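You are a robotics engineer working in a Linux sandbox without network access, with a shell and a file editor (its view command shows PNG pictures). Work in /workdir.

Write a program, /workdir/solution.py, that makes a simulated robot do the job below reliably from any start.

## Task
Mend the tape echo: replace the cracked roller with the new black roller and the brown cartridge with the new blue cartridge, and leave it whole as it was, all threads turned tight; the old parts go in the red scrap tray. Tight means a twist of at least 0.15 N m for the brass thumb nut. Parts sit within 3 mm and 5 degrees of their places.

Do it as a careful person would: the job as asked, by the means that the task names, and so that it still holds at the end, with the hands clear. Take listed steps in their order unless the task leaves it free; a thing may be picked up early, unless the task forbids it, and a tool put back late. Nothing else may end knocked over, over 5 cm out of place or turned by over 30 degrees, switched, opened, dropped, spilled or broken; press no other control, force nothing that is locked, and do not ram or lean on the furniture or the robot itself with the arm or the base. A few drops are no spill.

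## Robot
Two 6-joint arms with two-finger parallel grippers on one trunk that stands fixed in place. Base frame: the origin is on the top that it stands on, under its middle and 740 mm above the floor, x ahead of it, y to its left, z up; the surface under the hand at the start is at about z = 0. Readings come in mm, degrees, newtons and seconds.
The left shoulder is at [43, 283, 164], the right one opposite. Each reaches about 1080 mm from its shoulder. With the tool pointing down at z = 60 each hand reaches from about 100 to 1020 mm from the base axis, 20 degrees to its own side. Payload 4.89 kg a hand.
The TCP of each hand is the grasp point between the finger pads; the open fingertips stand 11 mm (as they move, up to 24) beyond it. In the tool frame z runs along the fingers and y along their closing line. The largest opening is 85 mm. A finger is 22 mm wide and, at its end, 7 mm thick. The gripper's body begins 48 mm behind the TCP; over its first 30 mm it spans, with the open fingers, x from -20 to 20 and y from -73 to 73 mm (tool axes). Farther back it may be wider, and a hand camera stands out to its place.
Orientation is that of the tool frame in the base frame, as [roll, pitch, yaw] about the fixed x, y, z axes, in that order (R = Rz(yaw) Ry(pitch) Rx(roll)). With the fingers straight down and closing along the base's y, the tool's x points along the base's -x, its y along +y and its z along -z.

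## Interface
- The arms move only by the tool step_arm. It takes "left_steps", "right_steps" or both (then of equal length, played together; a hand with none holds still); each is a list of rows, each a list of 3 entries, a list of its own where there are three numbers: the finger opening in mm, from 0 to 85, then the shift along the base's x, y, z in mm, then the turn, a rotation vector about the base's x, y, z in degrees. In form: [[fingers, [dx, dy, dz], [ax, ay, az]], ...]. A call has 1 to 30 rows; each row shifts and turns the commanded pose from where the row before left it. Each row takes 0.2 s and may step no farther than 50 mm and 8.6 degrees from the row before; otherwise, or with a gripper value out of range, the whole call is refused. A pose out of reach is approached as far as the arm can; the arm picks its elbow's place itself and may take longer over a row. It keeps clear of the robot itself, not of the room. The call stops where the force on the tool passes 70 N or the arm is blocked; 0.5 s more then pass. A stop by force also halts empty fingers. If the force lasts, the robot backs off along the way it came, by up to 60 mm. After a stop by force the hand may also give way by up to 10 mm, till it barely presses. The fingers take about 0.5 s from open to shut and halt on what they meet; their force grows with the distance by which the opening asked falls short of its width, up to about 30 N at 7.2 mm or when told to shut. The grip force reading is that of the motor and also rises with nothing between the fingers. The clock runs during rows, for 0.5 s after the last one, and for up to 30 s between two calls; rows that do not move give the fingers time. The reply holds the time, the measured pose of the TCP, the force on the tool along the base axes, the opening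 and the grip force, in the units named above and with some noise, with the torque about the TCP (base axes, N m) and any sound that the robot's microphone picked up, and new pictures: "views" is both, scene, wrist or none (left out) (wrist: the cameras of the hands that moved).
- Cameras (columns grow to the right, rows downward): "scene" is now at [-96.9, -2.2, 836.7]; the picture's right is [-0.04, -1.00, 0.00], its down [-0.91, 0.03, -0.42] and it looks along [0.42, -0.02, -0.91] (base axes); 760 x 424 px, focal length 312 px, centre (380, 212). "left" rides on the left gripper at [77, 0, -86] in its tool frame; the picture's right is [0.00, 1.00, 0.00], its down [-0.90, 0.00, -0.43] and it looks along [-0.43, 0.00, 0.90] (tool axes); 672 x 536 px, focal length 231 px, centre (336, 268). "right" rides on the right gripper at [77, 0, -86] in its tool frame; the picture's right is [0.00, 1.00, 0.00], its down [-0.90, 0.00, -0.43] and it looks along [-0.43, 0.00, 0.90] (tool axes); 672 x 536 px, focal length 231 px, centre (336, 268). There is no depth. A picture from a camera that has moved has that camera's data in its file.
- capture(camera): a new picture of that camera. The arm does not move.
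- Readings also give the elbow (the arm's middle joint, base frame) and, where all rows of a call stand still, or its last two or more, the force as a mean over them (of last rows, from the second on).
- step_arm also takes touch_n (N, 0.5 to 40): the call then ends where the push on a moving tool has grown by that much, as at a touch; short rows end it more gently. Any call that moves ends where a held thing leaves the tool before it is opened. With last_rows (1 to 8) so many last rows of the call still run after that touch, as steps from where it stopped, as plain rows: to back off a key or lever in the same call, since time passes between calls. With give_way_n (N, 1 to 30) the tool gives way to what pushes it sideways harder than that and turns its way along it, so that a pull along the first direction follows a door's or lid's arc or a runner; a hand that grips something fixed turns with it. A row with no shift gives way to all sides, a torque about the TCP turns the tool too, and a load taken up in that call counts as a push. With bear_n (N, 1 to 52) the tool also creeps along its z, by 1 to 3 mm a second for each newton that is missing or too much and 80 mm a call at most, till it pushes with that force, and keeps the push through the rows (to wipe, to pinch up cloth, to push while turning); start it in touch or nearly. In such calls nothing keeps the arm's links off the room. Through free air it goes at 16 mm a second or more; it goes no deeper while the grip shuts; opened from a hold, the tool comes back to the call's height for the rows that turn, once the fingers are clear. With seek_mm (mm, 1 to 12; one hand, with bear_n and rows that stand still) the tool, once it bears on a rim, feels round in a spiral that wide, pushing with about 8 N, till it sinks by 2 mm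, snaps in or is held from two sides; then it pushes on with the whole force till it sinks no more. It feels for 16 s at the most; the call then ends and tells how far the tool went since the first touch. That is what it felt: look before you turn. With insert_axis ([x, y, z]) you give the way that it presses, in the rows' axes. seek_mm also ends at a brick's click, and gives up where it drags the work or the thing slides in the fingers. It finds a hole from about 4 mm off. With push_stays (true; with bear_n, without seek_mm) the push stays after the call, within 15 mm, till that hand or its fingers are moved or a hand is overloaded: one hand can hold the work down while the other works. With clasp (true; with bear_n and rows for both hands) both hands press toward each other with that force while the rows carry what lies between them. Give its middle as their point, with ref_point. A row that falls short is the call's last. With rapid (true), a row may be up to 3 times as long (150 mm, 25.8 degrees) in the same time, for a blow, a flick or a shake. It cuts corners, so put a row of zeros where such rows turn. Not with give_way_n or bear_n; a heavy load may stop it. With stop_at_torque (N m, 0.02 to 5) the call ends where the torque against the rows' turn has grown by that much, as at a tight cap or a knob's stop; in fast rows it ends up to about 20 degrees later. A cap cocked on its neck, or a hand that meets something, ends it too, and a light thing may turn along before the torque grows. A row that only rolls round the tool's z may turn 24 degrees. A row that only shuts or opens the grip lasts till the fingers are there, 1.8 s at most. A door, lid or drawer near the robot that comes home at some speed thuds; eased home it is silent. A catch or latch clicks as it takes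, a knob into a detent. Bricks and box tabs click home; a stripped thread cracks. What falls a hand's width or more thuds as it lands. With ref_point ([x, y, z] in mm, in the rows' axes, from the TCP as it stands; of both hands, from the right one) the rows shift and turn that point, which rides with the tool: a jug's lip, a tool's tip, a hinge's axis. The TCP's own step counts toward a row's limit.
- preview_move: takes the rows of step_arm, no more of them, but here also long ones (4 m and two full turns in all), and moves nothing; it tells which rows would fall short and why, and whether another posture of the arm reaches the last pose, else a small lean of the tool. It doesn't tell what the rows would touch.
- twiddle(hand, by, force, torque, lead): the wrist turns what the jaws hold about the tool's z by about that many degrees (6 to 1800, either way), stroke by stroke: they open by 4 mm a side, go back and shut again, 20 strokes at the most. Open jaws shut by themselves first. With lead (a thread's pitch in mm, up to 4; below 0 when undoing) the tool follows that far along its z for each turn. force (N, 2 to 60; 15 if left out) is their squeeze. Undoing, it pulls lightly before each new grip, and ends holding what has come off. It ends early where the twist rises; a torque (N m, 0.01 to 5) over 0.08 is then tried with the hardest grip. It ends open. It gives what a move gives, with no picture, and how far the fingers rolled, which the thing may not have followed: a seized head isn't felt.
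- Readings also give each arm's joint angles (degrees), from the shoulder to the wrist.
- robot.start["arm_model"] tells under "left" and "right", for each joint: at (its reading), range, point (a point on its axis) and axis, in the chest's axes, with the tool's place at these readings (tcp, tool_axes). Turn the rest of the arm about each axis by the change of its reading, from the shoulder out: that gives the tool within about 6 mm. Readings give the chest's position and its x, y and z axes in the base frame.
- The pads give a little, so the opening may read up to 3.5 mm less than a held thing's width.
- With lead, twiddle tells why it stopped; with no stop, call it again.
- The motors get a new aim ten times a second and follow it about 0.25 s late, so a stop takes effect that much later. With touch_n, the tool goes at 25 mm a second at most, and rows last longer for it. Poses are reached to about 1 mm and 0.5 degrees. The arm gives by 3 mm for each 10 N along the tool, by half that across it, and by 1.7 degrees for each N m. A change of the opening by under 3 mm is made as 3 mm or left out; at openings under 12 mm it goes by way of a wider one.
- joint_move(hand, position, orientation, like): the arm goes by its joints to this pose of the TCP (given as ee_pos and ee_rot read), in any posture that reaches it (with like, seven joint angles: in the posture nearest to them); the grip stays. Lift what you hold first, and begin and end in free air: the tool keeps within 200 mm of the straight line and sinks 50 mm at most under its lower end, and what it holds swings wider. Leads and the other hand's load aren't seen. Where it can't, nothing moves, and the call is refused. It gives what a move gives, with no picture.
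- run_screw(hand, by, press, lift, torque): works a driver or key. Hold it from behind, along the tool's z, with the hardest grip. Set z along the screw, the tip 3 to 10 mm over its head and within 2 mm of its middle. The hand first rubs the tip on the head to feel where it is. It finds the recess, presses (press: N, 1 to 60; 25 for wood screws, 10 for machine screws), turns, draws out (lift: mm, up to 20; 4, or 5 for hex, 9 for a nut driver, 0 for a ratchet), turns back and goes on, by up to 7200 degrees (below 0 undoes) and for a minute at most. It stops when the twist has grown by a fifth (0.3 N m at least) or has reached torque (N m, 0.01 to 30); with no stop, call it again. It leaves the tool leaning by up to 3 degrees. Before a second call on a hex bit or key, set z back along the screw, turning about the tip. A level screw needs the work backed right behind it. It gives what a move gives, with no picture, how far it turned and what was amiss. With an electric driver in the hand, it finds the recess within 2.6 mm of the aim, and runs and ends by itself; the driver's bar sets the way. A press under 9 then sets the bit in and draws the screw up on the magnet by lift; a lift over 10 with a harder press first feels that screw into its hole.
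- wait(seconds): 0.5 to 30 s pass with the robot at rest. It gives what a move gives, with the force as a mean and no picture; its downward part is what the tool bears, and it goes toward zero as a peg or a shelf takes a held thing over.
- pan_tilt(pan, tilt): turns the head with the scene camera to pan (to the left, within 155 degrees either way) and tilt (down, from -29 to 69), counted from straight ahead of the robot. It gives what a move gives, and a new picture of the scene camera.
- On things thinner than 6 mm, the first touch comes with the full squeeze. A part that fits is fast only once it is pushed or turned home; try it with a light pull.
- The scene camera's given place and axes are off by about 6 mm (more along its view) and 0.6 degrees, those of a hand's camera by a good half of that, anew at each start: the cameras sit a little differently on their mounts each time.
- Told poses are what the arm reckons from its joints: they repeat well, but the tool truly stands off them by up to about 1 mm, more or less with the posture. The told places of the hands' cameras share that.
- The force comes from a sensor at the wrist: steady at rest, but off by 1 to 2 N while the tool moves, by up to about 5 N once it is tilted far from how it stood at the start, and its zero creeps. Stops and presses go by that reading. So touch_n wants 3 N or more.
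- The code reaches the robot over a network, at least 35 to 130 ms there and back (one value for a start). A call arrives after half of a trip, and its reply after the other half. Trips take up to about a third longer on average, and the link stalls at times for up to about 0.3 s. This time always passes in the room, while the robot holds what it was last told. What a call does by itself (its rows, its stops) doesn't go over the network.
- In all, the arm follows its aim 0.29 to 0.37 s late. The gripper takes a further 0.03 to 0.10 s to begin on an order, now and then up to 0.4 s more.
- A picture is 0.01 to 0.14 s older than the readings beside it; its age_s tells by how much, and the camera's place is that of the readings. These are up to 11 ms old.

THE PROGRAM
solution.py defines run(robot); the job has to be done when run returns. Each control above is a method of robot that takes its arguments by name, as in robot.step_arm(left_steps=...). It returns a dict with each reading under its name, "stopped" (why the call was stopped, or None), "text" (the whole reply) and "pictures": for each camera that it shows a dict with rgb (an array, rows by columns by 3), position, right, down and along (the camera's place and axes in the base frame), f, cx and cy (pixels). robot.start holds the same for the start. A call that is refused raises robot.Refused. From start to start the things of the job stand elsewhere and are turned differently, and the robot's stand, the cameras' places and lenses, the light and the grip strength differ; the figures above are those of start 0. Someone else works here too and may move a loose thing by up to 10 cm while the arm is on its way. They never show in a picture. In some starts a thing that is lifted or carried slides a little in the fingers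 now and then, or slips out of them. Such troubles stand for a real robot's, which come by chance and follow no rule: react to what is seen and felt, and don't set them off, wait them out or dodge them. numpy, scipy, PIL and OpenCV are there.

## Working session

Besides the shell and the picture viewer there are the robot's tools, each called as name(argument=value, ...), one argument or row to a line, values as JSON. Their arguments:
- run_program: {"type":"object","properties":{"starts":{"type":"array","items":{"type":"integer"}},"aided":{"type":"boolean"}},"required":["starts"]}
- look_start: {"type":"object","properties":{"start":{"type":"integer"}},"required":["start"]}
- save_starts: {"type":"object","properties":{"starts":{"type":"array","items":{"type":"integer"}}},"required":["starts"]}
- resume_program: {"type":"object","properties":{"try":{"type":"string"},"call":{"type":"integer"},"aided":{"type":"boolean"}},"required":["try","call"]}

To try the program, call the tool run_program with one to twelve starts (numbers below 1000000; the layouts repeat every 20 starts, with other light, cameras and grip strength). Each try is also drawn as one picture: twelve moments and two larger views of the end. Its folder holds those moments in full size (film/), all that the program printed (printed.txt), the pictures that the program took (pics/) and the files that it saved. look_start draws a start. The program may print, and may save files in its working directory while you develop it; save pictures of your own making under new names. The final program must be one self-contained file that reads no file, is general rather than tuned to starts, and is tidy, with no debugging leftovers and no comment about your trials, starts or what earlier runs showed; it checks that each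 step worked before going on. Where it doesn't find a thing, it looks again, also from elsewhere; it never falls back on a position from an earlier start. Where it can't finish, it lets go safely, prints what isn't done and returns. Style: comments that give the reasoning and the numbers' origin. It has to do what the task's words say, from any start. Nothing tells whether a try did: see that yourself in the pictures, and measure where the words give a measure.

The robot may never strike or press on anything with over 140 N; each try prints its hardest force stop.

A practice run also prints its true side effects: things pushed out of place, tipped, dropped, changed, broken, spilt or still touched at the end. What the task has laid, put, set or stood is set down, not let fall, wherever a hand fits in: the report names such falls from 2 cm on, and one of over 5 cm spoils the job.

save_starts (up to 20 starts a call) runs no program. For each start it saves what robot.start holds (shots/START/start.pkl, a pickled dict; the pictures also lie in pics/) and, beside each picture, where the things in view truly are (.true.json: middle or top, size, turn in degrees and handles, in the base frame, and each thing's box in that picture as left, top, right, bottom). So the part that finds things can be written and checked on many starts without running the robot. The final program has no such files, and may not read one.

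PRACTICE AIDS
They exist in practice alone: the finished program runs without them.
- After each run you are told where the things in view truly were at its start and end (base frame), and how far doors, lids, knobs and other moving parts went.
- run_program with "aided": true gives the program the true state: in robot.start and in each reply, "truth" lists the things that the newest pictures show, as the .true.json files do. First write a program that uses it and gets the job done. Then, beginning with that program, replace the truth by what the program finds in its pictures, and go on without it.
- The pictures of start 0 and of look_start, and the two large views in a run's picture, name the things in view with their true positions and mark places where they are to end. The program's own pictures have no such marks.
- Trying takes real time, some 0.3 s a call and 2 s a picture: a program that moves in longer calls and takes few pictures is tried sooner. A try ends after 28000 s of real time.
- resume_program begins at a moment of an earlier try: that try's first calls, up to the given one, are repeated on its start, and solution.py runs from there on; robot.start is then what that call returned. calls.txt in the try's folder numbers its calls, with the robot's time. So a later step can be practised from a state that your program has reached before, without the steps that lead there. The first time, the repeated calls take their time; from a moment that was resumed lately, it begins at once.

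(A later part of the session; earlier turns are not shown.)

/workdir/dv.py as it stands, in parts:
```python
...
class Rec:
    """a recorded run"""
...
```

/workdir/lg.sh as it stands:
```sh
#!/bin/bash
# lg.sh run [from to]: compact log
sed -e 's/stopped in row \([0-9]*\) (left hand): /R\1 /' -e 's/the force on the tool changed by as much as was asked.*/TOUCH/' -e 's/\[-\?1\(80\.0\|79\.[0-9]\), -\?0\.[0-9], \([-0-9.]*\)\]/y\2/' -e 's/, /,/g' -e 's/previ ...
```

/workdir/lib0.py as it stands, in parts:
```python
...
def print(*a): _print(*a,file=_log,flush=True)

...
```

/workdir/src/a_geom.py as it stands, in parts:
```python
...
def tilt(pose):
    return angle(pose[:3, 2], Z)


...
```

run_program(
  starts=[155,157,160,161,162,163,164,165],
  aided=true,
)

```text
start 155: the program ran to its end; ended at 1171 s after 750 calls; force stops 1, the hardest at 70 N; side effects: none; picture: runs/039_start155/film.png
truly, at the start (base frame, mm): green tape echo middle [235.0, -26.0, 65.0], turned -101.0 degrees; new black roller middle [368.0, 160.0, 15.0], turned -45.0 degrees; blue cartridge middle [343.0, 253.0, 18.0], turned -54.0 degrees; cream head cover middle [262.0, -31.0, 107.0], turned -101.0 degrees; brass thumb nut middle [278.0, 53.0, 122.0], turned -101.0 degrees; brass thumb nut middle [247.0, -115.0, 122.0], turned -101.0 degrees; scrap tray top [347.0, -279.0, 4.0], turned -103.0 degrees; tape echo leaflet middle [580.0, -20.0, 133.0], turned -90.0 degrees; green t-shirt middle [566.0, -397.0, 34.0], its own corners (two of the hem, then the upper outer ends) [[497.0, -397.0, 2.0], [554.0, -397.0, 1.0], [595.0, -491.0, 1.0], [507.0, -315.0, 5.0]], the middle of its top edge [657.0, -402.0, 2.0], 21% lying open; spares board middle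 [377.0, 226.0, 4.0], turned -90.0 degrees; napkin middle [582.0, 362.0, 18.0], its own corners [[606.0, 471.0, 1.0], [562.0, 389.0, 2.0], [546.0, 230.0, 1.0], [634.0, 339.0, 1.0]], 26% lying open; red scrap tray middle [347.0, -279.0, 13.0], turned -103.0 degrees
truly, at the end (base frame, mm): green tape echo middle [235.0, -26.0, 65.0], turned -101.0 degrees; new black roller middle [239.0, -65.0, 90.0], turned -90.0 degrees; blue cartridge middle [343.0, 253.0, 18.0], turned -54.0 degrees; cream head cover middle [367.0, 429.0, 27.0], turned -95.0 degrees; red roller cap middle [425.0, -44.0, 6.0], turned -66.0 degrees; brass thumb nut middle [264.0, 159.0, 7.0], turned -27.0 degrees; brass thumb nut middle [416.0, -116.0, 7.0], turned -8.0 degrees; cracked roller middle [328.0, -236.0, 11.0], turned -103.0 degrees; brown cartridge middle [268.0, 0.0, 90.0], turned -101.0 degrees; scrap tray top [347.0, -279.0, 4.0], turned -103.0 degrees
6 drops; ['Stopped: too many setbacks. Not done: click on the red cap; scrap the brown cartridge; fit the blue cartridge; put on the cover; tighten the lef'] 15 retries

start 157: the program ran to its end; ended at 1346 s after 892 calls; force stops 0; side effects: none; picture: runs/039_start157/film.png
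truly, at the start (base frame, mm): green tape echo middle [233.0, 85.0, 65.0], turned -84.0 degrees; new black roller middle [301.0, 282.0, 13.0], turned -121.0 degrees; blue cartridge middle [262.0, 357.0, 18.0], turned -102.0 degrees; cream head cover middle [261.0, 88.0, 107.0], turned -84.0 degrees; brass thumb nut middle [252.0, 173.0, 122.0], turned -84.0 degrees; brass thumb nut middle [269.0, 4.0, 122.0], turned -84.0 degrees; scrap tray top [264.0, -176.0, 4.0], turned -118.0 degrees; tape echo leaflet middle [482.0, 68.0, 133.0], turned -90.0 degrees; napkin middle [482.0, 462.0, 18.0], its own corners [[506.0, 571.0, 1.0], [462.0, 489.0, 2.0], [446.0, 330.0, 1.0], [534.0, 439.0, 1.0]], 26% lying open; green t-shirt middle [466.0, -297.0, 34.0], its own corners (two of the hem, then the upper outer ends) [[397.0, -297.0, 2.0], [454.0, -297.0, 1.0], [494.0, -391.0, 1.0], [407.0, -215.0, 5.0]], the middle of its top edge [557.0, -303.0, 2.0], 21% lying open; red scrap tray middle [264.0, -176.0, 13.0], turned -118.0 degrees
truly, at the end (base frame, mm): green tape echo middle [233.0, 86.0, 65.0], turned -84.0 degrees; cream head cover middle [261.0, 89.0, 107.0], turned -84.0 degrees; brass thumb nut middle [252.0, 173.0, 122.0], turned -41.0 degrees; brass thumb nut middle [269.0, 4.0, 122.0], turned -40.0 degrees; cracked roller middle [263.0, -133.0, 11.0], turned -75.0 degrees; brown cartridge middle [248.0, -189.0, 14.0], turned -15.0 degrees; scrap tray top [264.0, -176.0, 4.0], turned -118.0 degrees; tape echo leaflet middle [482.0, 68.0, 133.0], turned -90.0 degrees
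6 drops; ['The tape echo is mended, and the old parts are in the tray.'] 6 retries

start 160: the program ran to its end; ended at 1329 s after 859 calls; force stops 0; side effects: none; picture: runs/039_start160/film.png
truly, at the start (base frame, mm): green tape echo middle [259.0, 18.0, 65.0], turned -96.0 degrees; new black roller middle [379.0, 260.0, 15.0], turned -101.0 degrees; blue cartridge middle [300.0, 354.0, 17.0], turned -74.0 degrees; cream head cover middle [287.0, 15.0, 107.0], turned -96.0 degrees; brass thumb nut middle [296.0, 99.0, 122.0], turned -96.0 degrees; brass thumb nut middle [277.0, -70.0, 122.0], turned -96.0 degrees; scrap tray top [314.0, -225.0, 4.0], turned -99.0 degrees; tape echo leaflet middle [580.0, 30.0, 133.0], turned -90.0 degrees; red scrap tray middle [314.0, -225.0, 13.0], turned -99.0 degrees; napkin middle [582.0, 412.0, 18.0], its own corners [[606.0, 521.0, 1.0], [562.0, 439.0, 2.0], [546.0, 280.0, 1.0], [634.0, 389.0, 1.0]], 26% lying open; spares board middle [347.0, 288.0, 4.0], turned -97.0 degrees; green t-shirt middle [566.0, -347.0, 34.0], its own corners (two of the hem, then the upper outer ends) [[497.0, -347.0, 2.0], [554.0, -347.0, 1.0], [595.0, -441.0, 1.0], [507.0, -265.0, 5.0]], the middle of its top edge [657.0, -352.0, 2.0], 21% lying open
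truly, at the end (base frame, mm): green tape echo middle [259.0, 18.0, 65.0], turned -96.0 degrees; cream head cover middle [287.0, 15.0, 107.0], turned -96.0 degrees; brass thumb nut middle [296.0, 99.0, 122.0], turned -76.0 degrees; brass thumb nut middle [277.0, -70.0, 122.0], turned -83.0 degrees; cracked roller middle [297.0, -179.0, 11.0], turned -14.0 degrees; brown cartridge middle [312.0, -244.0, 14.0], turned -90.0 degrees; scrap tray top [314.0, -225.0, 4.0], turned -99.0 degrees
5 drops; ['The tape echo is mended, and the old parts are in the tray.'] 9 retries

start 161: the program ran to its end; ended at 773 s after 476 calls; force stops 0; side effects: none; picture: runs/039_start161/film.png
truly, at the start (base frame, mm): green tape echo middle [268.0, -62.0, 65.0], turned -102.0 degrees; new black roller middle [335.0, 162.0, 15.0], turned 32.0 degrees; blue cartridge middle [316.0, 256.0, 18.0], turned -9.0 degrees; cream head cover middle [295.0, -68.0, 107.0], turned -102.0 degrees; brass thumb nut middle [313.0, 15.0, 122.0], turned -102.0 degrees; brass thumb nut middle [277.0, -151.0, 122.0], turned -102.0 degrees; scrap tray top [255.0, -328.0, 4.0], turned -89.0 degrees; tape echo leaflet middle [530.0, -70.0, 133.0], turned -90.0 degrees; green t-shirt middle [516.0, -447.0, 34.0], its own corners (two of the hem, then the upper outer ends) [[447.0, -447.0, 2.0], [504.0, -447.0, 1.0], [545.0, -541.0, 1.0], [457.0, -365.0, 5.0]], the middle of its top edge [607.0, -452.0, 2.0], 21% lying open; spares board middle [297.0, 189.0, 4.0], turned -94.0 degrees; napkin middle [532.0, 312.0, 18.0], its own corners [[556.0, 421.0, 1.0], [512.0, 339.0, 2.0], [496.0, 180.0, 1.0], [584.0, 289.0, 1.0]], 26% lying open
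truly, at the end (base frame, mm): green tape echo middle [268.0, -62.0, 65.0], turned -102.0 degrees; blue cartridge middle [316.0, 257.0, 18.0], turned -9.0 degrees; cream head cover middle [366.0, 214.0, 40.0], turned -102.0 degrees; red roller cap middle [400.0, 380.0, 6.0], turned -90.0 degrees; brass thumb nut middle [352.0, 92.0, 7.0], turned 47.0 degrees; brass thumb nut middle [192.0, 180.0, 7.0], turned 122.0 degrees; cracked roller middle [223.0, -292.0, 11.0], turned -93.0 degrees; brown cartridge middle [302.0, -37.0, 90.0], turned -102.0 degrees; scrap tray top [255.0, -328.0, 4.0], turned -89.0 degrees
4 drops; ['Stopped: the new roller is not to be seen. Not done: fit the new roller; click on the red cap; scrap the brown cartridge; fit the blue cartridge'] 4 retries

start 162: the program ran to its end; ended at 641 s after 422 calls; force stops 0; side effects: none; picture: runs/039_start162/film.png
truly, at the start (base frame, mm): green tape echo middle [253.0, 32.0, 65.0], turned -100.0 degrees; new black roller middle [367.0, 203.0, 13.0], turned 81.0 degrees; blue cartridge middle [453.0, 233.0, 18.0], turned -48.0 degrees; cream head cover middle [281.0, 27.0, 107.0], turned -100.0 degrees; brass thumb nut middle [295.0, 111.0, 122.0], turned -100.0 degrees; brass thumb nut middle [266.0, -57.0, 122.0], turned -100.0 degrees; scrap tray top [435.0, -223.0, 4.0], turned -95.0 degrees; tape echo leaflet middle [631.0, 33.0, 133.0], turned -90.0 degrees; spares board middle [403.0, 280.0, 4.0], turned -93.0 degrees; napkin middle [632.0, 412.0, 18.0], its own corners [[656.0, 521.0, 1.0], [612.0, 439.0, 2.0], [596.0, 280.0, 1.0], [684.0, 389.0, 1.0]], 26% lying open; red scrap tray middle [435.0, -223.0, 13.0], turned -95.0 degrees
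truly, at the end (base frame, mm): 
3 drops; ['Stopped: the new roller is not to be seen. Not done: fit the new roller; click on the red cap; scrap the brown cartridge; fit the blue cartridge'] 3 retries

start 163: the program ran to its end; ended at 791 s after 536 calls; force stops 0; side effects: none; picture: runs/039_start163/film.png
truly, at the start (base frame, mm): green tape echo middle [286.0, 31.0, 65.0], turned -93.0 degrees; new black roller middle [402.0, 259.0, 15.0], turned 96.0 degrees; blue cartridge middle [322.0, 325.0, 18.0], turned -105.0 degrees; cream head cover middle [314.0, 30.0, 107.0], turned -93.0 degrees; brass thumb nut middle [318.0, 115.0, 122.0], turned -93.0 degrees; brass thumb nut middle [310.0, -55.0, 122.0], turned -93.0 degrees; scrap tray top [323.0, -228.0, 4.0], turned -117.0 degrees; tape echo leaflet middle [585.0, 52.0, 133.0], turned -90.0 degrees; green t-shirt middle [566.0, -347.0, 34.0], its own corners (two of the hem, then the upper outer ends) [[497.0, -347.0, 2.0], [554.0, -347.0, 1.0], [595.0, -441.0, 1.0], [507.0, -265.0, 5.0]], the middle of its top edge [657.0, -352.0, 2.0], 21% lying open; napkin middle [582.0, 412.0, 18.0], its own corners [[606.0, 521.0, 1.0], [562.0, 439.0, 2.0], [546.0, 280.0, 1.0], [634.0, 389.0, 1.0]], 26% lying open; red scrap tray middle [323.0, -228.0, 13.0], turned -117.0 degrees; spares board middle [351.0, 285.0, 4.0], turned -86.0 degrees
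truly, at the end (base frame, mm): green tape echo middle [286.0, 31.0, 65.0], turned -93.0 degrees; new black roller middle [295.0, -7.0, 90.0], turned 96.0 degrees; blue cartridge middle [322.0, 325.0, 18.0], turned -105.0 degrees; cream head cover middle [360.0, 492.0, 27.0], turned -90.0 degrees; red roller cap middle [295.0, -7.0, 102.0], turned -89.0 degrees; brass thumb nut middle [448.0, 316.0, 7.0], turned 53.0 degrees; brass thumb nut middle [215.0, -188.0, 7.0], turned -8.0 degrees; cracked roller middle [321.0, -179.0, 11.0], turned -96.0 degrees; brown cartridge middle [305.0, -166.0, 35.0], turned -91.0 degrees; scrap tray top [323.0, -228.0, 4.0], turned -117.0 degrees; tape echo leaflet middle [585.0, 52.0, 133.0], turned -90.0 degrees
4 drops; ['Stopped: the cracked roller is not to be seen. Not done: scrap the brown cartridge; fit the blue cartridge; put on the cover; tighten the left t'] 4 retries

start 164: the program ran to its end; ended at 1105 s after 738 calls; force stops 0; side effects: none; picture: runs/039_start164/film.png
truly, at the start (base frame, mm): green tape echo middle [208.0, -31.0, 65.0], turned -79.0 degrees; new black roller middle [331.0, 163.0, 15.0], turned -176.0 degrees; blue cartridge middle [332.0, 313.0, 17.0], turned -102.0 degrees; cream head cover middle [235.0, -26.0, 107.0], turned -79.0 degrees; brass thumb nut middle [219.0, 58.0, 122.0], turned -79.0 degrees; brass thumb nut middle [251.0, -109.0, 122.0], turned -79.0 degrees; scrap tray top [331.0, -275.0, 4.0], turned -90.0 degrees; tape echo leaflet middle [580.0, -20.0, 133.0], turned -90.0 degrees; green t-shirt middle [566.0, -397.0, 34.0], its own corners (two of the hem, then the upper outer ends) [[497.0, -397.0, 2.0], [554.0, -397.0, 1.0], [594.0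, -491.0, 1.0], [507.0, -315.0, 5.0]], the middle of its top edge [657.0, -403.0, 2.0], 21% lying open; red scrap tray middle [331.0, -275.0, 13.0], turned -90.0 degrees; napkin middle [582.0, 362.0, 18.0], its own corners [[606.0, 471.0, 1.0], [562.0, 389.0, 2.0], [546.0, 230.0, 1.0], [634.0, 339.0, 1.0]], 26% lying open; spares board middle [345.0, 232.0, 4.0], turned -87.0 degrees
truly, at the end (base frame, mm): green tape echo middle [207.0, -31.0, 65.0], turned -79.0 degrees; cream head cover middle [235.0, -26.0, 107.0], turned -79.0 degrees; brass thumb nut middle [219.0, 58.0, 122.0], turned 23.0 degrees; brass thumb nut middle [251.0, -109.0, 122.0], turned 54.0 degrees; cracked roller middle [311.0, -237.0, 11.0], turned -74.0 degrees; brown cartridge middle [328.0, -301.0, 14.0], turned -90.0 degrees; scrap tray top [331.0, -276.0, 4.0], turned -90.0 degrees
1 drops; ['The tape echo is mended, and the old parts are in the tray.'] 3 retries

start 165: the program ran to its end; ended at 1189 s after 846 calls; force stops 0; side effects: none; picture: runs/039_start165/film.png
truly, at the start (base frame, mm): green tape echo middle [235.0, -68.0, 65.0], turned -98.0 degrees; new black roller middle [444.0, 103.0, 12.0], turned 172.0 degrees; blue cartridge middle [252.0, 256.0, 10.0], turned -20.0 degrees; cream head cover middle [263.0, -71.0, 107.0], turned -98.0 degrees; brass thumb nut middle [275.0, 13.0, 122.0], turned -98.0 degrees; brass thumb nut middle [252.0, -156.0, 122.0], turned -98.0 degrees; scrap tray top [362.0, -306.0, 4.0], turned -92.0 degrees; tape echo leaflet middle [633.0, -68.0, 133.0], turned -91.0 degrees; green t-shirt middle [616.0, -447.0, 34.0], its own corners (two of the hem, then the upper outer ends) [[547.0, -447.0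, 2.0], [604.0, -447.0, 1.0], [645.0, -541.0, 1.0], [557.0, -365.0, 5.0]], the middle of its top edge [707.0, -452.0, 2.0], 21% lying open; red scrap tray middle [362.0, -306.0, 13.0], turned -92.0 degrees; spares board middle [432.0, 185.0, 4.0], turned -96.0 degrees
truly, at the end (base frame, mm): green tape echo middle [235.0, -67.0, 65.0], turned -98.0 degrees; cream head cover middle [263.0, -71.0, 107.0], turned -98.0 degrees; brass thumb nut middle [274.0, 13.0, 122.0], turned 31.0 degrees; brass thumb nut middle [252.0, -155.0, 122.0], turned 16.0 degrees; cracked roller middle [361.0, -268.0, 11.0], turned -94.0 degrees; brown cartridge middle [353.0, -323.0, 14.0], turned -90.0 degrees; scrap tray top [362.0, -306.0, 4.0], turned -92.0 degrees
6 drops; ['The tape echo is mended, and the old parts are in the tray.'] 6 retries
```

```bash
cd /workdir; cat > dr.py <<'E'
"""dr.py run...: where each dropped part truly went"""
from dv import *
KEY={'red cap':'roller cap','new roller':'black roller','cover':'head cover'}
for run in sys.argv[1:]:
    r=Rec(run.replace('runs/','')); out=[]
    for x in r.notes:
        if x['tag']=='DROP':
            key='nut' if 'nut' in x['name'] else KEY.get(x['name'],x['name'])
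            nxt=[y for y in r.notes if y['n']>x['n'] and y['tag']=='inspect' and y['name']==x['name'] and y['score']>.6]
            out.append('%d %s %s -> %s'%(x['n'],x['name'],x['pose'][:3,3].round().astype(int).tolist(),nxt and (nxt[0]['pose'][:3,3].round().astype(int).tolist(),round(tilt(nxt[0]['pose'])),nxt[0]['n'])))
    print(run,*out[-3:],sep='\n   ')
E
python3 dr.py 039_start161 039_start162 039_start163; echo; ./lg.sh 039_start155 | grep "PRINT\|DROP [a-z]\|force on the tool passed\|N;" | cut -c1-130 | uniq -c | tail -18; ./lg.sh 039_start164 | grep PRINT | cut -c1-100;  ./lg.sh 039_start160 | grep PRINT | cut -c1-100 | uniq -c
```

```text
039_start161
   154 right thumb nut [241, -8, 136] -> ([224, -14, 84], 0, 165)
   235 cover [354, 215, 95] -> ([373, 213, 60], 16, 267)
   331 cracked roller [252, -192, 146] -> ([257, -178, 85], 0, 342)
039_start162
   190 cover [341, 298, 109] -> ([346, 276, 51], 5, 201)
   258 cracked roller [283, -37, 148] -> ([253, -48, 86], 0, 269)
   289 cracked roller [338, -117, 98] -> ([308, -94, 86], 0, 300)
039_start163
   254 red cap [404, -57, 91] -> ([442, -53, 5], 0, 265)
   291 cracked roller [328, -188, 44] -> ([326, -179, 10], 0, 302)
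   444 brown cartridge [306, -177, 64] -> []

      1 PRINT Trying again: the tape echo does not match its pictures.
      1  * 115 DROP left thumb nut 0.00 [261.9 169.5 54.9] tilt 0.2 yaw 31.8 | err [-16.1 116.5 -69.7] t0 y-101.0
      1 PRINT Trying again: DROP.
      1  * 239 DROP red cap 0.00 [424. -44. 37.] yaw 0.0 | err [185. 21. -64.5] t0 y-101.0
      1 PRINT Trying again: DROP.
      1  * 317 DROP new roller 0.00 [284.2 15.7 148. ] tilt 0.1 yaw -10.4 | err [ -83.8 -145.3 133. ] t0 y-45.0
      1 PRINT Trying again: DROP.
      1  * 346 DROP new roller 0.00 [304.4 48.3 147.9] tilt 0.2 yaw 34.7 | err [ 0.4 0.3 60.9] t0 y-50.0
      1 PRINT Trying again: DROP.
      1  * 401 DROP red cap 0.00 [344.4 -64. 96.5] tilt 0.1 yaw -10.4 | err [-49.6 -1. 91. ] t180 y1.0
      1 PRINT Trying again: DROP.
      1  * 455 DROP red cap 0.00 [420.7 -47.5 37. ] tilt 0.1 yaw -10.4 | err [-1.3 0.5 31.5] t0 y-138.0
      1 PRINT Trying again: DROP.
      1 PRINT Trying again: R8 the held thing left the tool; the commanded pose is now the measured one.
      1 528 t807 step 3 [423.4,40.7,33.6] [-164.1,15.5,147.0] F [-0.5,0.9,0.8] w 0.0 R2 the force on the tool passed its limit at 70 N (th
      2 PRINT Trying again: the fingers missed the red cap.
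      5 PRINT Trying again: it does not go in.
      1 PRINT Stopped: too many setbacks. Not done: click on the red cap; scrap the brown cartridge; fit the blue cartridge; put on the co
PRINT Trying again: R6 the held thing left the tool; the commanded pose is now the measured one.
PRINT Trying again: DROP.
PRINT Trying again: the right thumb nut has moved.
PRINT The tape echo is mended,and the old parts are in the tray.
      3 PRINT Trying again: DROP.
      1 PRINT Trying again: the fingers missed the right thumb nut.
      2 PRINT Trying again: the fingers met something above the right thumb nut.
      1 PRINT Trying again: DROP.
      1 PRINT Trying again: the fingers met something above the right thumb nut.
      1 PRINT Trying again: DROP.
      1 PRINT The tape echo is mended,and the old parts are in the tray.
```

```bash
cd /workdir; ls; cat build.sh; wc -l src/*.py; cat src/p_job.py
```

```text
M0.npy
__pycache__
build.sh
chk.py
dr.py
drop.py
dv.py
e1.py
e10.py
e11.py
e12.py
e13.py
e2.py
e3.py
e4.py
e5.py
e6.py
e7.py
e8.py
e9.py
ed.py
idtest.py
lg.sh
lib0.py
mk.sh
mont.py
ortho.py
pics
runs
sb.sh
shots
solution.py
src
start0
t1.py
t2.py
t3.py
t4.py
t5.py
t6.py
t7.py
t8.py
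t9.py
v
why.py
#!/bin/bash
# build.sh [final | extra.py]
cd /workdir
if [ "$1" = final ]; then cat src/[a-y]_*.py | grep -v '^ *note(' > solution.py; else cat src/[a-z]_*.py $1 > solution.py; fi
python3 -m py_compile solution.py && wc -l solution.py
  142 src/a_geom.py
  193 src/b_fit.py
  203 src/c_models.py
  338 src/f_bench.py
  201 src/m_arm.py
  434 src/n_hand.py
  385 src/p_job.py
   57 src/z_dev.py
 1953 total


# ---------------------------------------------------------------------------------------------
# The job
# ---------------------------------------------------------------------------------------------

class Mender(Hand):
    PITCH = 0.8  # of the studs' thread, mm
    STROKE = 320  # degrees that the wrist rolls between two grips on a nut
    TIGHT = 0.22  # N m that must be felt: the 0.15 asked for, and the noise of the wrist's sensor
    SNUG = 0.35  # N m to aim at, since a thread comes undone with less twist than went into it

    # ----- getting ready

    def stow(self):
        """One arm does the job. The other points back and outward, where its shoulder is least in the way."""
        for limb in (self.idle, self.arm):
            limb.go(raised(limb.aim, 470 - limb.aim[2, 3]))
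        self.idle.swing_to(-145, 520)

    def survey(self):
        """Find the echo, the tray, the board, the new parts and the free table."""
        arm, bench = self.arm, self.bench
        views = self.overview(self.HIGH)
        if not views:
            raise Setback('the hand gets no view of the table')
        bench.read_wood(views)
        bench.find_leaflet(views)
        if not bench.find_echo(views) and not bench.find_echo(self.overview(self.LOW)):
            raise Lost('the tape echo is not to be seen')
        for part in (bench.cover, *bench.nuts):
            part.pose = bench.seat(part)
        bench.map_table(views)
        self.calibrate()
        for view in views:
            view.pose = view.told @ arm.mount
        bench.find_leaflet(views)
        bench.find_tray(views)
        bench.find_board(views)
        for part in (bench.cartridges[1], bench.rollers[1]):
            self.search(part, views, bench.board if bench.board is not None else bench.echo)
        bench.map_table(views)

    def calibrate(self):
        """Measure the camera's seat on the hand, and the echo's pose, from pictures all round it."""
        bench, views = self.bench, []
        for x, y, z, yaw, pitch in ((10, -30, 215, -90, 0), (50, 0, 240, 0, 0), (-10, 0, 205, 0, -20),
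                                    (70, 0, 205, 0, 20), (20, 0, 185, 0, 0), (10, 30, 215, 90, 0)):
            tool = bench.echo @ standing((x, y, z), yaw) @ turn(Y, pitch) @ DOWN
            views += self.look_from(self.cleared(tool))
        found, echo, mount = bench.fit_echo_and_mount(views)
        note('calibrate', 'echo', found, echo, untwist(mount))
        if found < 0.65:
            raise Setback('the tape echo does not match its pictures')
        bench.echo, self.arm.mount = echo, mount
        for part in (bench.cover, *bench.nuts, bench.cap, bench.rollers[0], bench.cartridges[0]):
            part.pose = bench.seat(part)

    def attempt(self, step):
        """Do a step, and begin it afresh after a setback."""
        self.misses.clear()
        for _ in range(10):
            try:
                return step()
            except Lost:
                raise
            except Setback as setback:
                print(f'Trying again: {setback}.')
            with contextlib.suppress(Setback):
                self.recover()
        raise Setback('too many setbacks')

    def recover(self):
        """Get back to an empty hand in free air. A part that cannot be parked is set down where it is."""
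        if self.is_holding():
            with contextlib.suppress(Setback):
                self.draw(10)
                return self.park()
        if self.is_holding():
            with contextlib.suppress(Setback):
                self.feel(raised(self.arm.aim, -self.arm.aim[2, 3]), 4)
        if self.held:
            part, self.held = self.held, None
            part.pose, part.fell = self.arm.pose @ self.hold, True
            ground = height_map(self.bench.supports(part))[cell_of(part.pose[:3, 3])]
            part.pose[2, 3] = min(part.pose[2, 3], ground + part.kind.foot)
            self.arm.fingers(min(85, round(float(self.arm.read('width'))) + 12))
        back = self.arm.line(self.arm.aim, self.arm.aim @ shift(z=-30), 10)
        if self.arm.can_follow(back):
            self.arm.run(back)

    # ----- the nuts

    def grip_for_strokes(self, nut, way):
        """Grip a nut on its stud with the wrist at the start of a stroke; way is 1 to undo, -1 to do up."""
        nut.pose = standing(nut.pose[:3, 3], heading(self.bench.echo))
        joints = self.arm.solve(nut.pose @ NUT.grip())
        if joints is None:
            raise OutOfReach(f'the arm cannot get at the {nut.name}')
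        roll = joints[5] * self.arm.axes[5, 2]
        self.grasp(nut, NUT.grip(-way * self.STROKE / 2 - roll), NUT.width, 38)

    def roll(self, degrees, pace, lead=0., **options):
        """Roll the wrist by pace degrees a row, rising by lead mm a turn. Returns why it stopped, or None."""
        turns = np.linspace(0, degrees, int(np.ceil(abs(degrees) / pace)) + 1)[1:]
        return self.arm.run([raised(self.arm.aim, lead * by / 360) @ turn(Z, -by) for by in turns], **options)

    def stroke(self, way, torque):
        """Turn the nut through one stroke, following the thread. Returns whether it resisted, and the mean load."""
        load = self.arm.read('contact_force')
        stopped = self.roll(way * self.STROKE, 23, self.PITCH, stop_at_torque=torque)
        return bool(stopped), (load + self.arm.read('contact_force')) / 2

    def swing_back(self, nut, way, side_load):
        """Open, roll back to the start of a stroke, and grip again.

        The hand also gives way to the side load of the last stroke (the arm yields 0.15 mm a
        newton), so that it comes to turn about the stud's true axis and does not shove the echo.
        """
        start = shift(*np.clip(0.1 * side_load[:2], -0.6, 0.6)) @ self.arm.aim
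        nut.pose = start @ self.hold
        back = way * self.STROKE / 2 + self.arm.joints[5] * self.arm.axes[5, 2]
        turns = np.linspace(0, back, int(np.ceil(abs(back) / 23)) + 1)
        self.arm.follow([start] + [start @ turn(Z, by) for by in turns], [36] * (len(turns) + 1))
        self.pinch(nut, NUT.width)

    def loosen(self, nut):
        """Break a nut's hold slowly, since in a fast stroke the pads can ride over its knurls.

        They come every 45 degrees, so a nut that follows for 60 with hardly any twist is loose.
        """
        for _ in range(20):
            self.roll(60, 2)
            self.swing_back(nut, 1, ORIGIN)
            tight = self.roll(60, 5, stop_at_torque=0.1)
            self.swing_back(nut, 1, ORIGIN)
            if not tight:
                return
        self.let_go()
        raise Setback('the nut does not come loose')

    def pulls_free(self):
        """Whether the gripped nut follows a light pull; on its thread it holds back by 3 N a mm."""
        arm, gripped = self.arm, self.arm.aim
        at_rest = arm.read('contact_force')[2]
        for up in (2.5, 5):
            arm.follow([raised(gripped, up)] * 3)
            if at_rest - arm.read('contact_force')[2] > 2.5:
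                arm.follow([gripped] * 2)
                return False
        return True

    def unscrew(self, nut):
        """Turn a nut till it is free, and lift it off its stud. The thread is 5 mm long."""
        undone = self.bench.offset(nut)[1]
        self.grip_for_strokes(nut, 1)
        self.loosen(nut)
        for _ in range(12):
            resisted, load = self.stroke(1, 0.2)
            if resisted:
                break
            undone += self.PITCH * self.STROKE / 360
            if undone > 3.3 and self.pulls_free():
                return self.draw(16, 12)
            self.swing_back(nut, 1, load)
        self.let_go()
        raise Setback('the nut does not come free')

    def on_stud(self, nut):
        aside, up, askew = self.bench.offset(nut)
        return aside < 3.5 and up < 12 and askew < 15

    def remove_nut(self, nut):
        self.locate(nut)
        if self.on_stud(nut):
            self.unscrew(nut)
        elif self.on_table(nut):
            return
        else:
            self.take(nut)
            self.draw(20)
        self.park()
        self.locate(nut)

    def tighten(self, degrees, torque):
        return 'rose to the torque asked' in self.arm.twiddle(by=degrees, force=30, torque=torque, lead=self.PITCH)

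    def fit_nut(self, nut):
        """Start a nut on its stud, run it down and tighten it."""
        self.locate(nut)
        if not self.on_stud(nut):
            self.take(nut)
            self.draw(15)
            self.insert(nut, 14, 5.5, 6)
            self.let_go()
            self.locate(nut)
            if not self.on_stud(nut):
                raise Setback('the nut is not on its stud')
        self.grip_for_strokes(nut, -1)
        for _ in range(12):
            resisted, load = self.stroke(-1, 0.1)
            if resisted:
                break
            self.swing_back(nut, -1, load)
        nut.pose, self.held = self.arm.aim @ self.hold, None
        self.arm.fingers(36)
        self.arm.go(self.bench.seat(nut) @ NUT.grip())
        if not any(self.tighten(200, self.TIGHT) for _ in range(3)):
            raise Setback('the nut does not get tight')
        self.tighten(40, self.SNUG)  # weak fingers slip before that, which does no harm
        self.arm.fingers(38)
        self.verify_seated(nut, 1.5)

    # ----- the other parts

    def on_table(self, part):
        """Whether a part lies on the table, clear of the echo."""
        points = carry(part.pose, part.kind.points)
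        return points[:, 2].min() < 12 and clearance(points, [(self.bench.echo, ECHO)]) > 3

    def lift_out(self, part):
        """Take a part, and draw it clear of any post, stud or bracket."""
        part.fell = False
        self.take(part)
        on_echo = part.pose[2, 3] > DECK
        self.draw(52 if on_echo and part.kind is COVER else 24 if on_echo else 15, 40 if part.kind is CAP else 20)

    def remove(self, part):
        self.locate(part)
        if not self.on_table(part):
            self.lift_out(part)
            self.park()
            self.locate(part)

    def look_at_tray(self):
        bench = self.bench
        if bench.tray is None or not bench.find_tray(self.close_views(bench.tray[:3, 3], 70, 140, 1)):
            if not any(bench.find_tray(self.overview(places)) for places in (self.HIGH, self.LOW)):
                raise Lost('the scrap tray is not to be seen')

    def must_leave_room(self, part):
        """The roller keeps to one end of the tray as long as the cartridge is still to come."""
        return part.kind.is_round and not self.bench.in_tray(self.bench.cartridges[0])

    def is_scrapped(self, part):
        """Whether a part lies where it should in the tray, going by fresh pictures of both."""
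        self.locate(part)
        if part.pose[2, 3] > DECK:
            return False
        self.look_at_tray()
        in_the_way = self.must_leave_room(part) and abs((inv(self.bench.tray) @ part.pose)[1, 3]) < 28
        return self.bench.in_tray(part) and not in_the_way

    def place_in_tray(self):
        """The tool's pose that lays the held part on the tray's floor."""
        bench = self.bench
        local = carry(inv(bench.tray), CELLS)
        empty = (abs(local[..., :2]) < (56, 71)).all(2) & (bench.heights(self.held) < TRAY_FLOOR + 1)
        if self.must_leave_room(self.held):
            empty &= local[..., 1] * np.sign(carry(inv(bench.tray), bench.echo[:3, 3])[1]) > 18
        for margin in (6, 3):
            tool = self.landing(empty, TRAY_FLOOR, margin)
            if tool is not None:
                return tool
        raise Setback('there is no room in the tray')

    def scrap(self, part):
        bench = self.bench
        if bench.tray is None:
            self.look_at_tray()
        if not self.is_scrapped(part) or part.fell:
            self.lift_out(part)
            tool = self.place_in_tray()
            self.travel(raised(tool, self.OVER))
            view = self.look()
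            tray, found = fit([view], tray_edges, bench.tray, FLAT, (8, 6, 4, 3, 2), bench.loose())
            note('tray', 'red scrap tray', found, tray, untwist(inv(bench.tray) @ tray))
            if found < 0.3 or norm((tray - bench.tray)[:2, 3]) > 6:
                self.look_at_tray()
                tool = self.place_in_tray()
            if self.lower(tool) > 12:
                raise Setback(f'something is in the way of the {part.name}')
            self.let_go()
            if not self.is_scrapped(part):
                raise Setback(f'the {part.name} is not in the tray')

    def scrap_cartridge(self, cartridge):
        """Look first how the roller lies by now, since the cartridge needs most of the tray."""
        self.scrap(self.bench.rollers[0])
        self.scrap(cartridge)

    def insert(self, part, entry, rest, force):
        """Lower the held part to its seat; it can meet a rim from entry mm above, and ends at rest mm."""
        arm, bench = self.arm, self.bench
        self.travel(raised(bench.seat(part) @ inv(self.hold), entry + 12))
        view = self.look()
        self.check_hold(view)
        self.check_echo([view], part)
        goal = bench.seat(part) @ inv(self.hold)
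        if angle(goal[:3, 2], -Z) > 16 or abs(self.hold[0, 3]) > 9:
            raise Setback('it has shifted too far in the fingers')
        arm.go(raised(goal, entry + 5))
        short = self.feel(raised(goal, rest - 3), 4, 5)
        note('insert', part.name, short - 3, arm.pose @ self.hold)
        if short > 3 + 2.5:
            stopped = arm.run([arm.aim] * 3, bear_n=force, seek_mm=4, insert_axis=[0, 0, -1])
            short = (arm.pose[2, 3] - goal[2, 3]) - rest + 3
            note('seek', part.name, short - 3, arm.pose @ self.hold)
            if short > 3 + 3 or 'left the tool' in (stopped or ''):
                raise Setback('it does not go in')

    def is_seated(self, part, height):
        aside, up, askew = self.bench.offset(part)
        return aside < 2.2 and -4 < up < height and askew < 3.5

    def verify_seated(self, part, height):
        self.locate(part)
        note('seated', part.name, 0, part.pose, self.bench.offset(part))
        if not self.is_seated(part, height):
            raise Setback('it does not sit in its place')

    def install(self, part):
        self.locate(part)
        if not self.is_seated(part, 2) or part.fell:
            self.lift_out(part)
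            self.insert(part, 17 if part.kind is COVER else 22 if part.kind.is_round else 8, 0, 6)
            self.let_go()
            self.verify_seated(part, 2)

    def fit_cap(self, cap):
        """Start the cap on the post, then press it home with the shut fingertips.

        It stands only 1 mm higher before it snaps in, so the sound has to tell.
        """
        self.locate(cap)
        self.lift_out(cap)
        self.arm.heard = ''
        self.insert(cap, 8, 1.5, 8)
        self.let_go()
        top = self.bench.seat(cap) @ shift(z=CAP.shape[0, 1, 2] + fingertip(0)) @ DOWN
        self.travel(raised(top, 15), 0)
        self.feel(raised(top, -18), 40, np.inf)
        note('press', cap.name, 0, self.arm.pose)
        self.arm.go(raised(top, 25), pace=10)
        if 'snap' not in self.arm.heard and 'click' not in self.arm.heard:
            raise Setback('the cap did not click')
        self.verify_seated(cap, 2)

    # ----- all of it

    def steps(self):
        """Each step first looks whether it is done already, so doing one again is a check on it."""
        bench = self.bench
        (old_roller, new_roller), (old_cartridge, new_cartridge) = bench.rollers, bench.cartridges
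        plan = [*(('take off', self.remove_nut, nut) for nut in bench.nuts),
                ('take off', self.remove, bench.cover), ('pull off', self.remove, bench.cap),
                ('scrap', self.scrap, old_roller), ('fit', self.install, new_roller),
                ('click on', self.fit_cap, bench.cap),
                ('scrap', self.scrap_cartridge, old_cartridge), ('fit', self.install, new_cartridge),
                ('put on', self.install, bench.cover), *(('tighten', self.fit_nut, nut) for nut in bench.nuts),
                ('check on', self.scrap, old_roller), ('check on', self.scrap, old_cartridge)]
        return [('stow the idle arm', self.stow), ('find the things', self.survey)] + [
            (f'{verb} the {part.name}', functools.partial(step, part)) for verb, step, part in plan]

    def withdraw(self):
        """Leave the hand empty, and high above the work."""
        with contextlib.suppress(Setback):
            self.recover()
        with contextlib.suppress(Setback):
            self.travel(self.cleared(standing(self.HIGH[1][:3]) @ DOWN), 85)


def run(robot):
    mender = Mender(robot)
    to_do = mender.steps()
    try:
        while to_do:
            mender.attempt(to_do[0][1])
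            note('done', to_do[0][0])
            to_do.pop(0)
        print('The tape echo is mended, and the old parts are in the tray.')
    except Exception as trouble:  # whatever it is, the hand has to let go safely
        note('trace', traceback.format_exc())
        print(f'Stopped: {trouble}. Not done: ' + '; '.join(name for name, _ in to_do) + '.')
    mender.withdraw()
```

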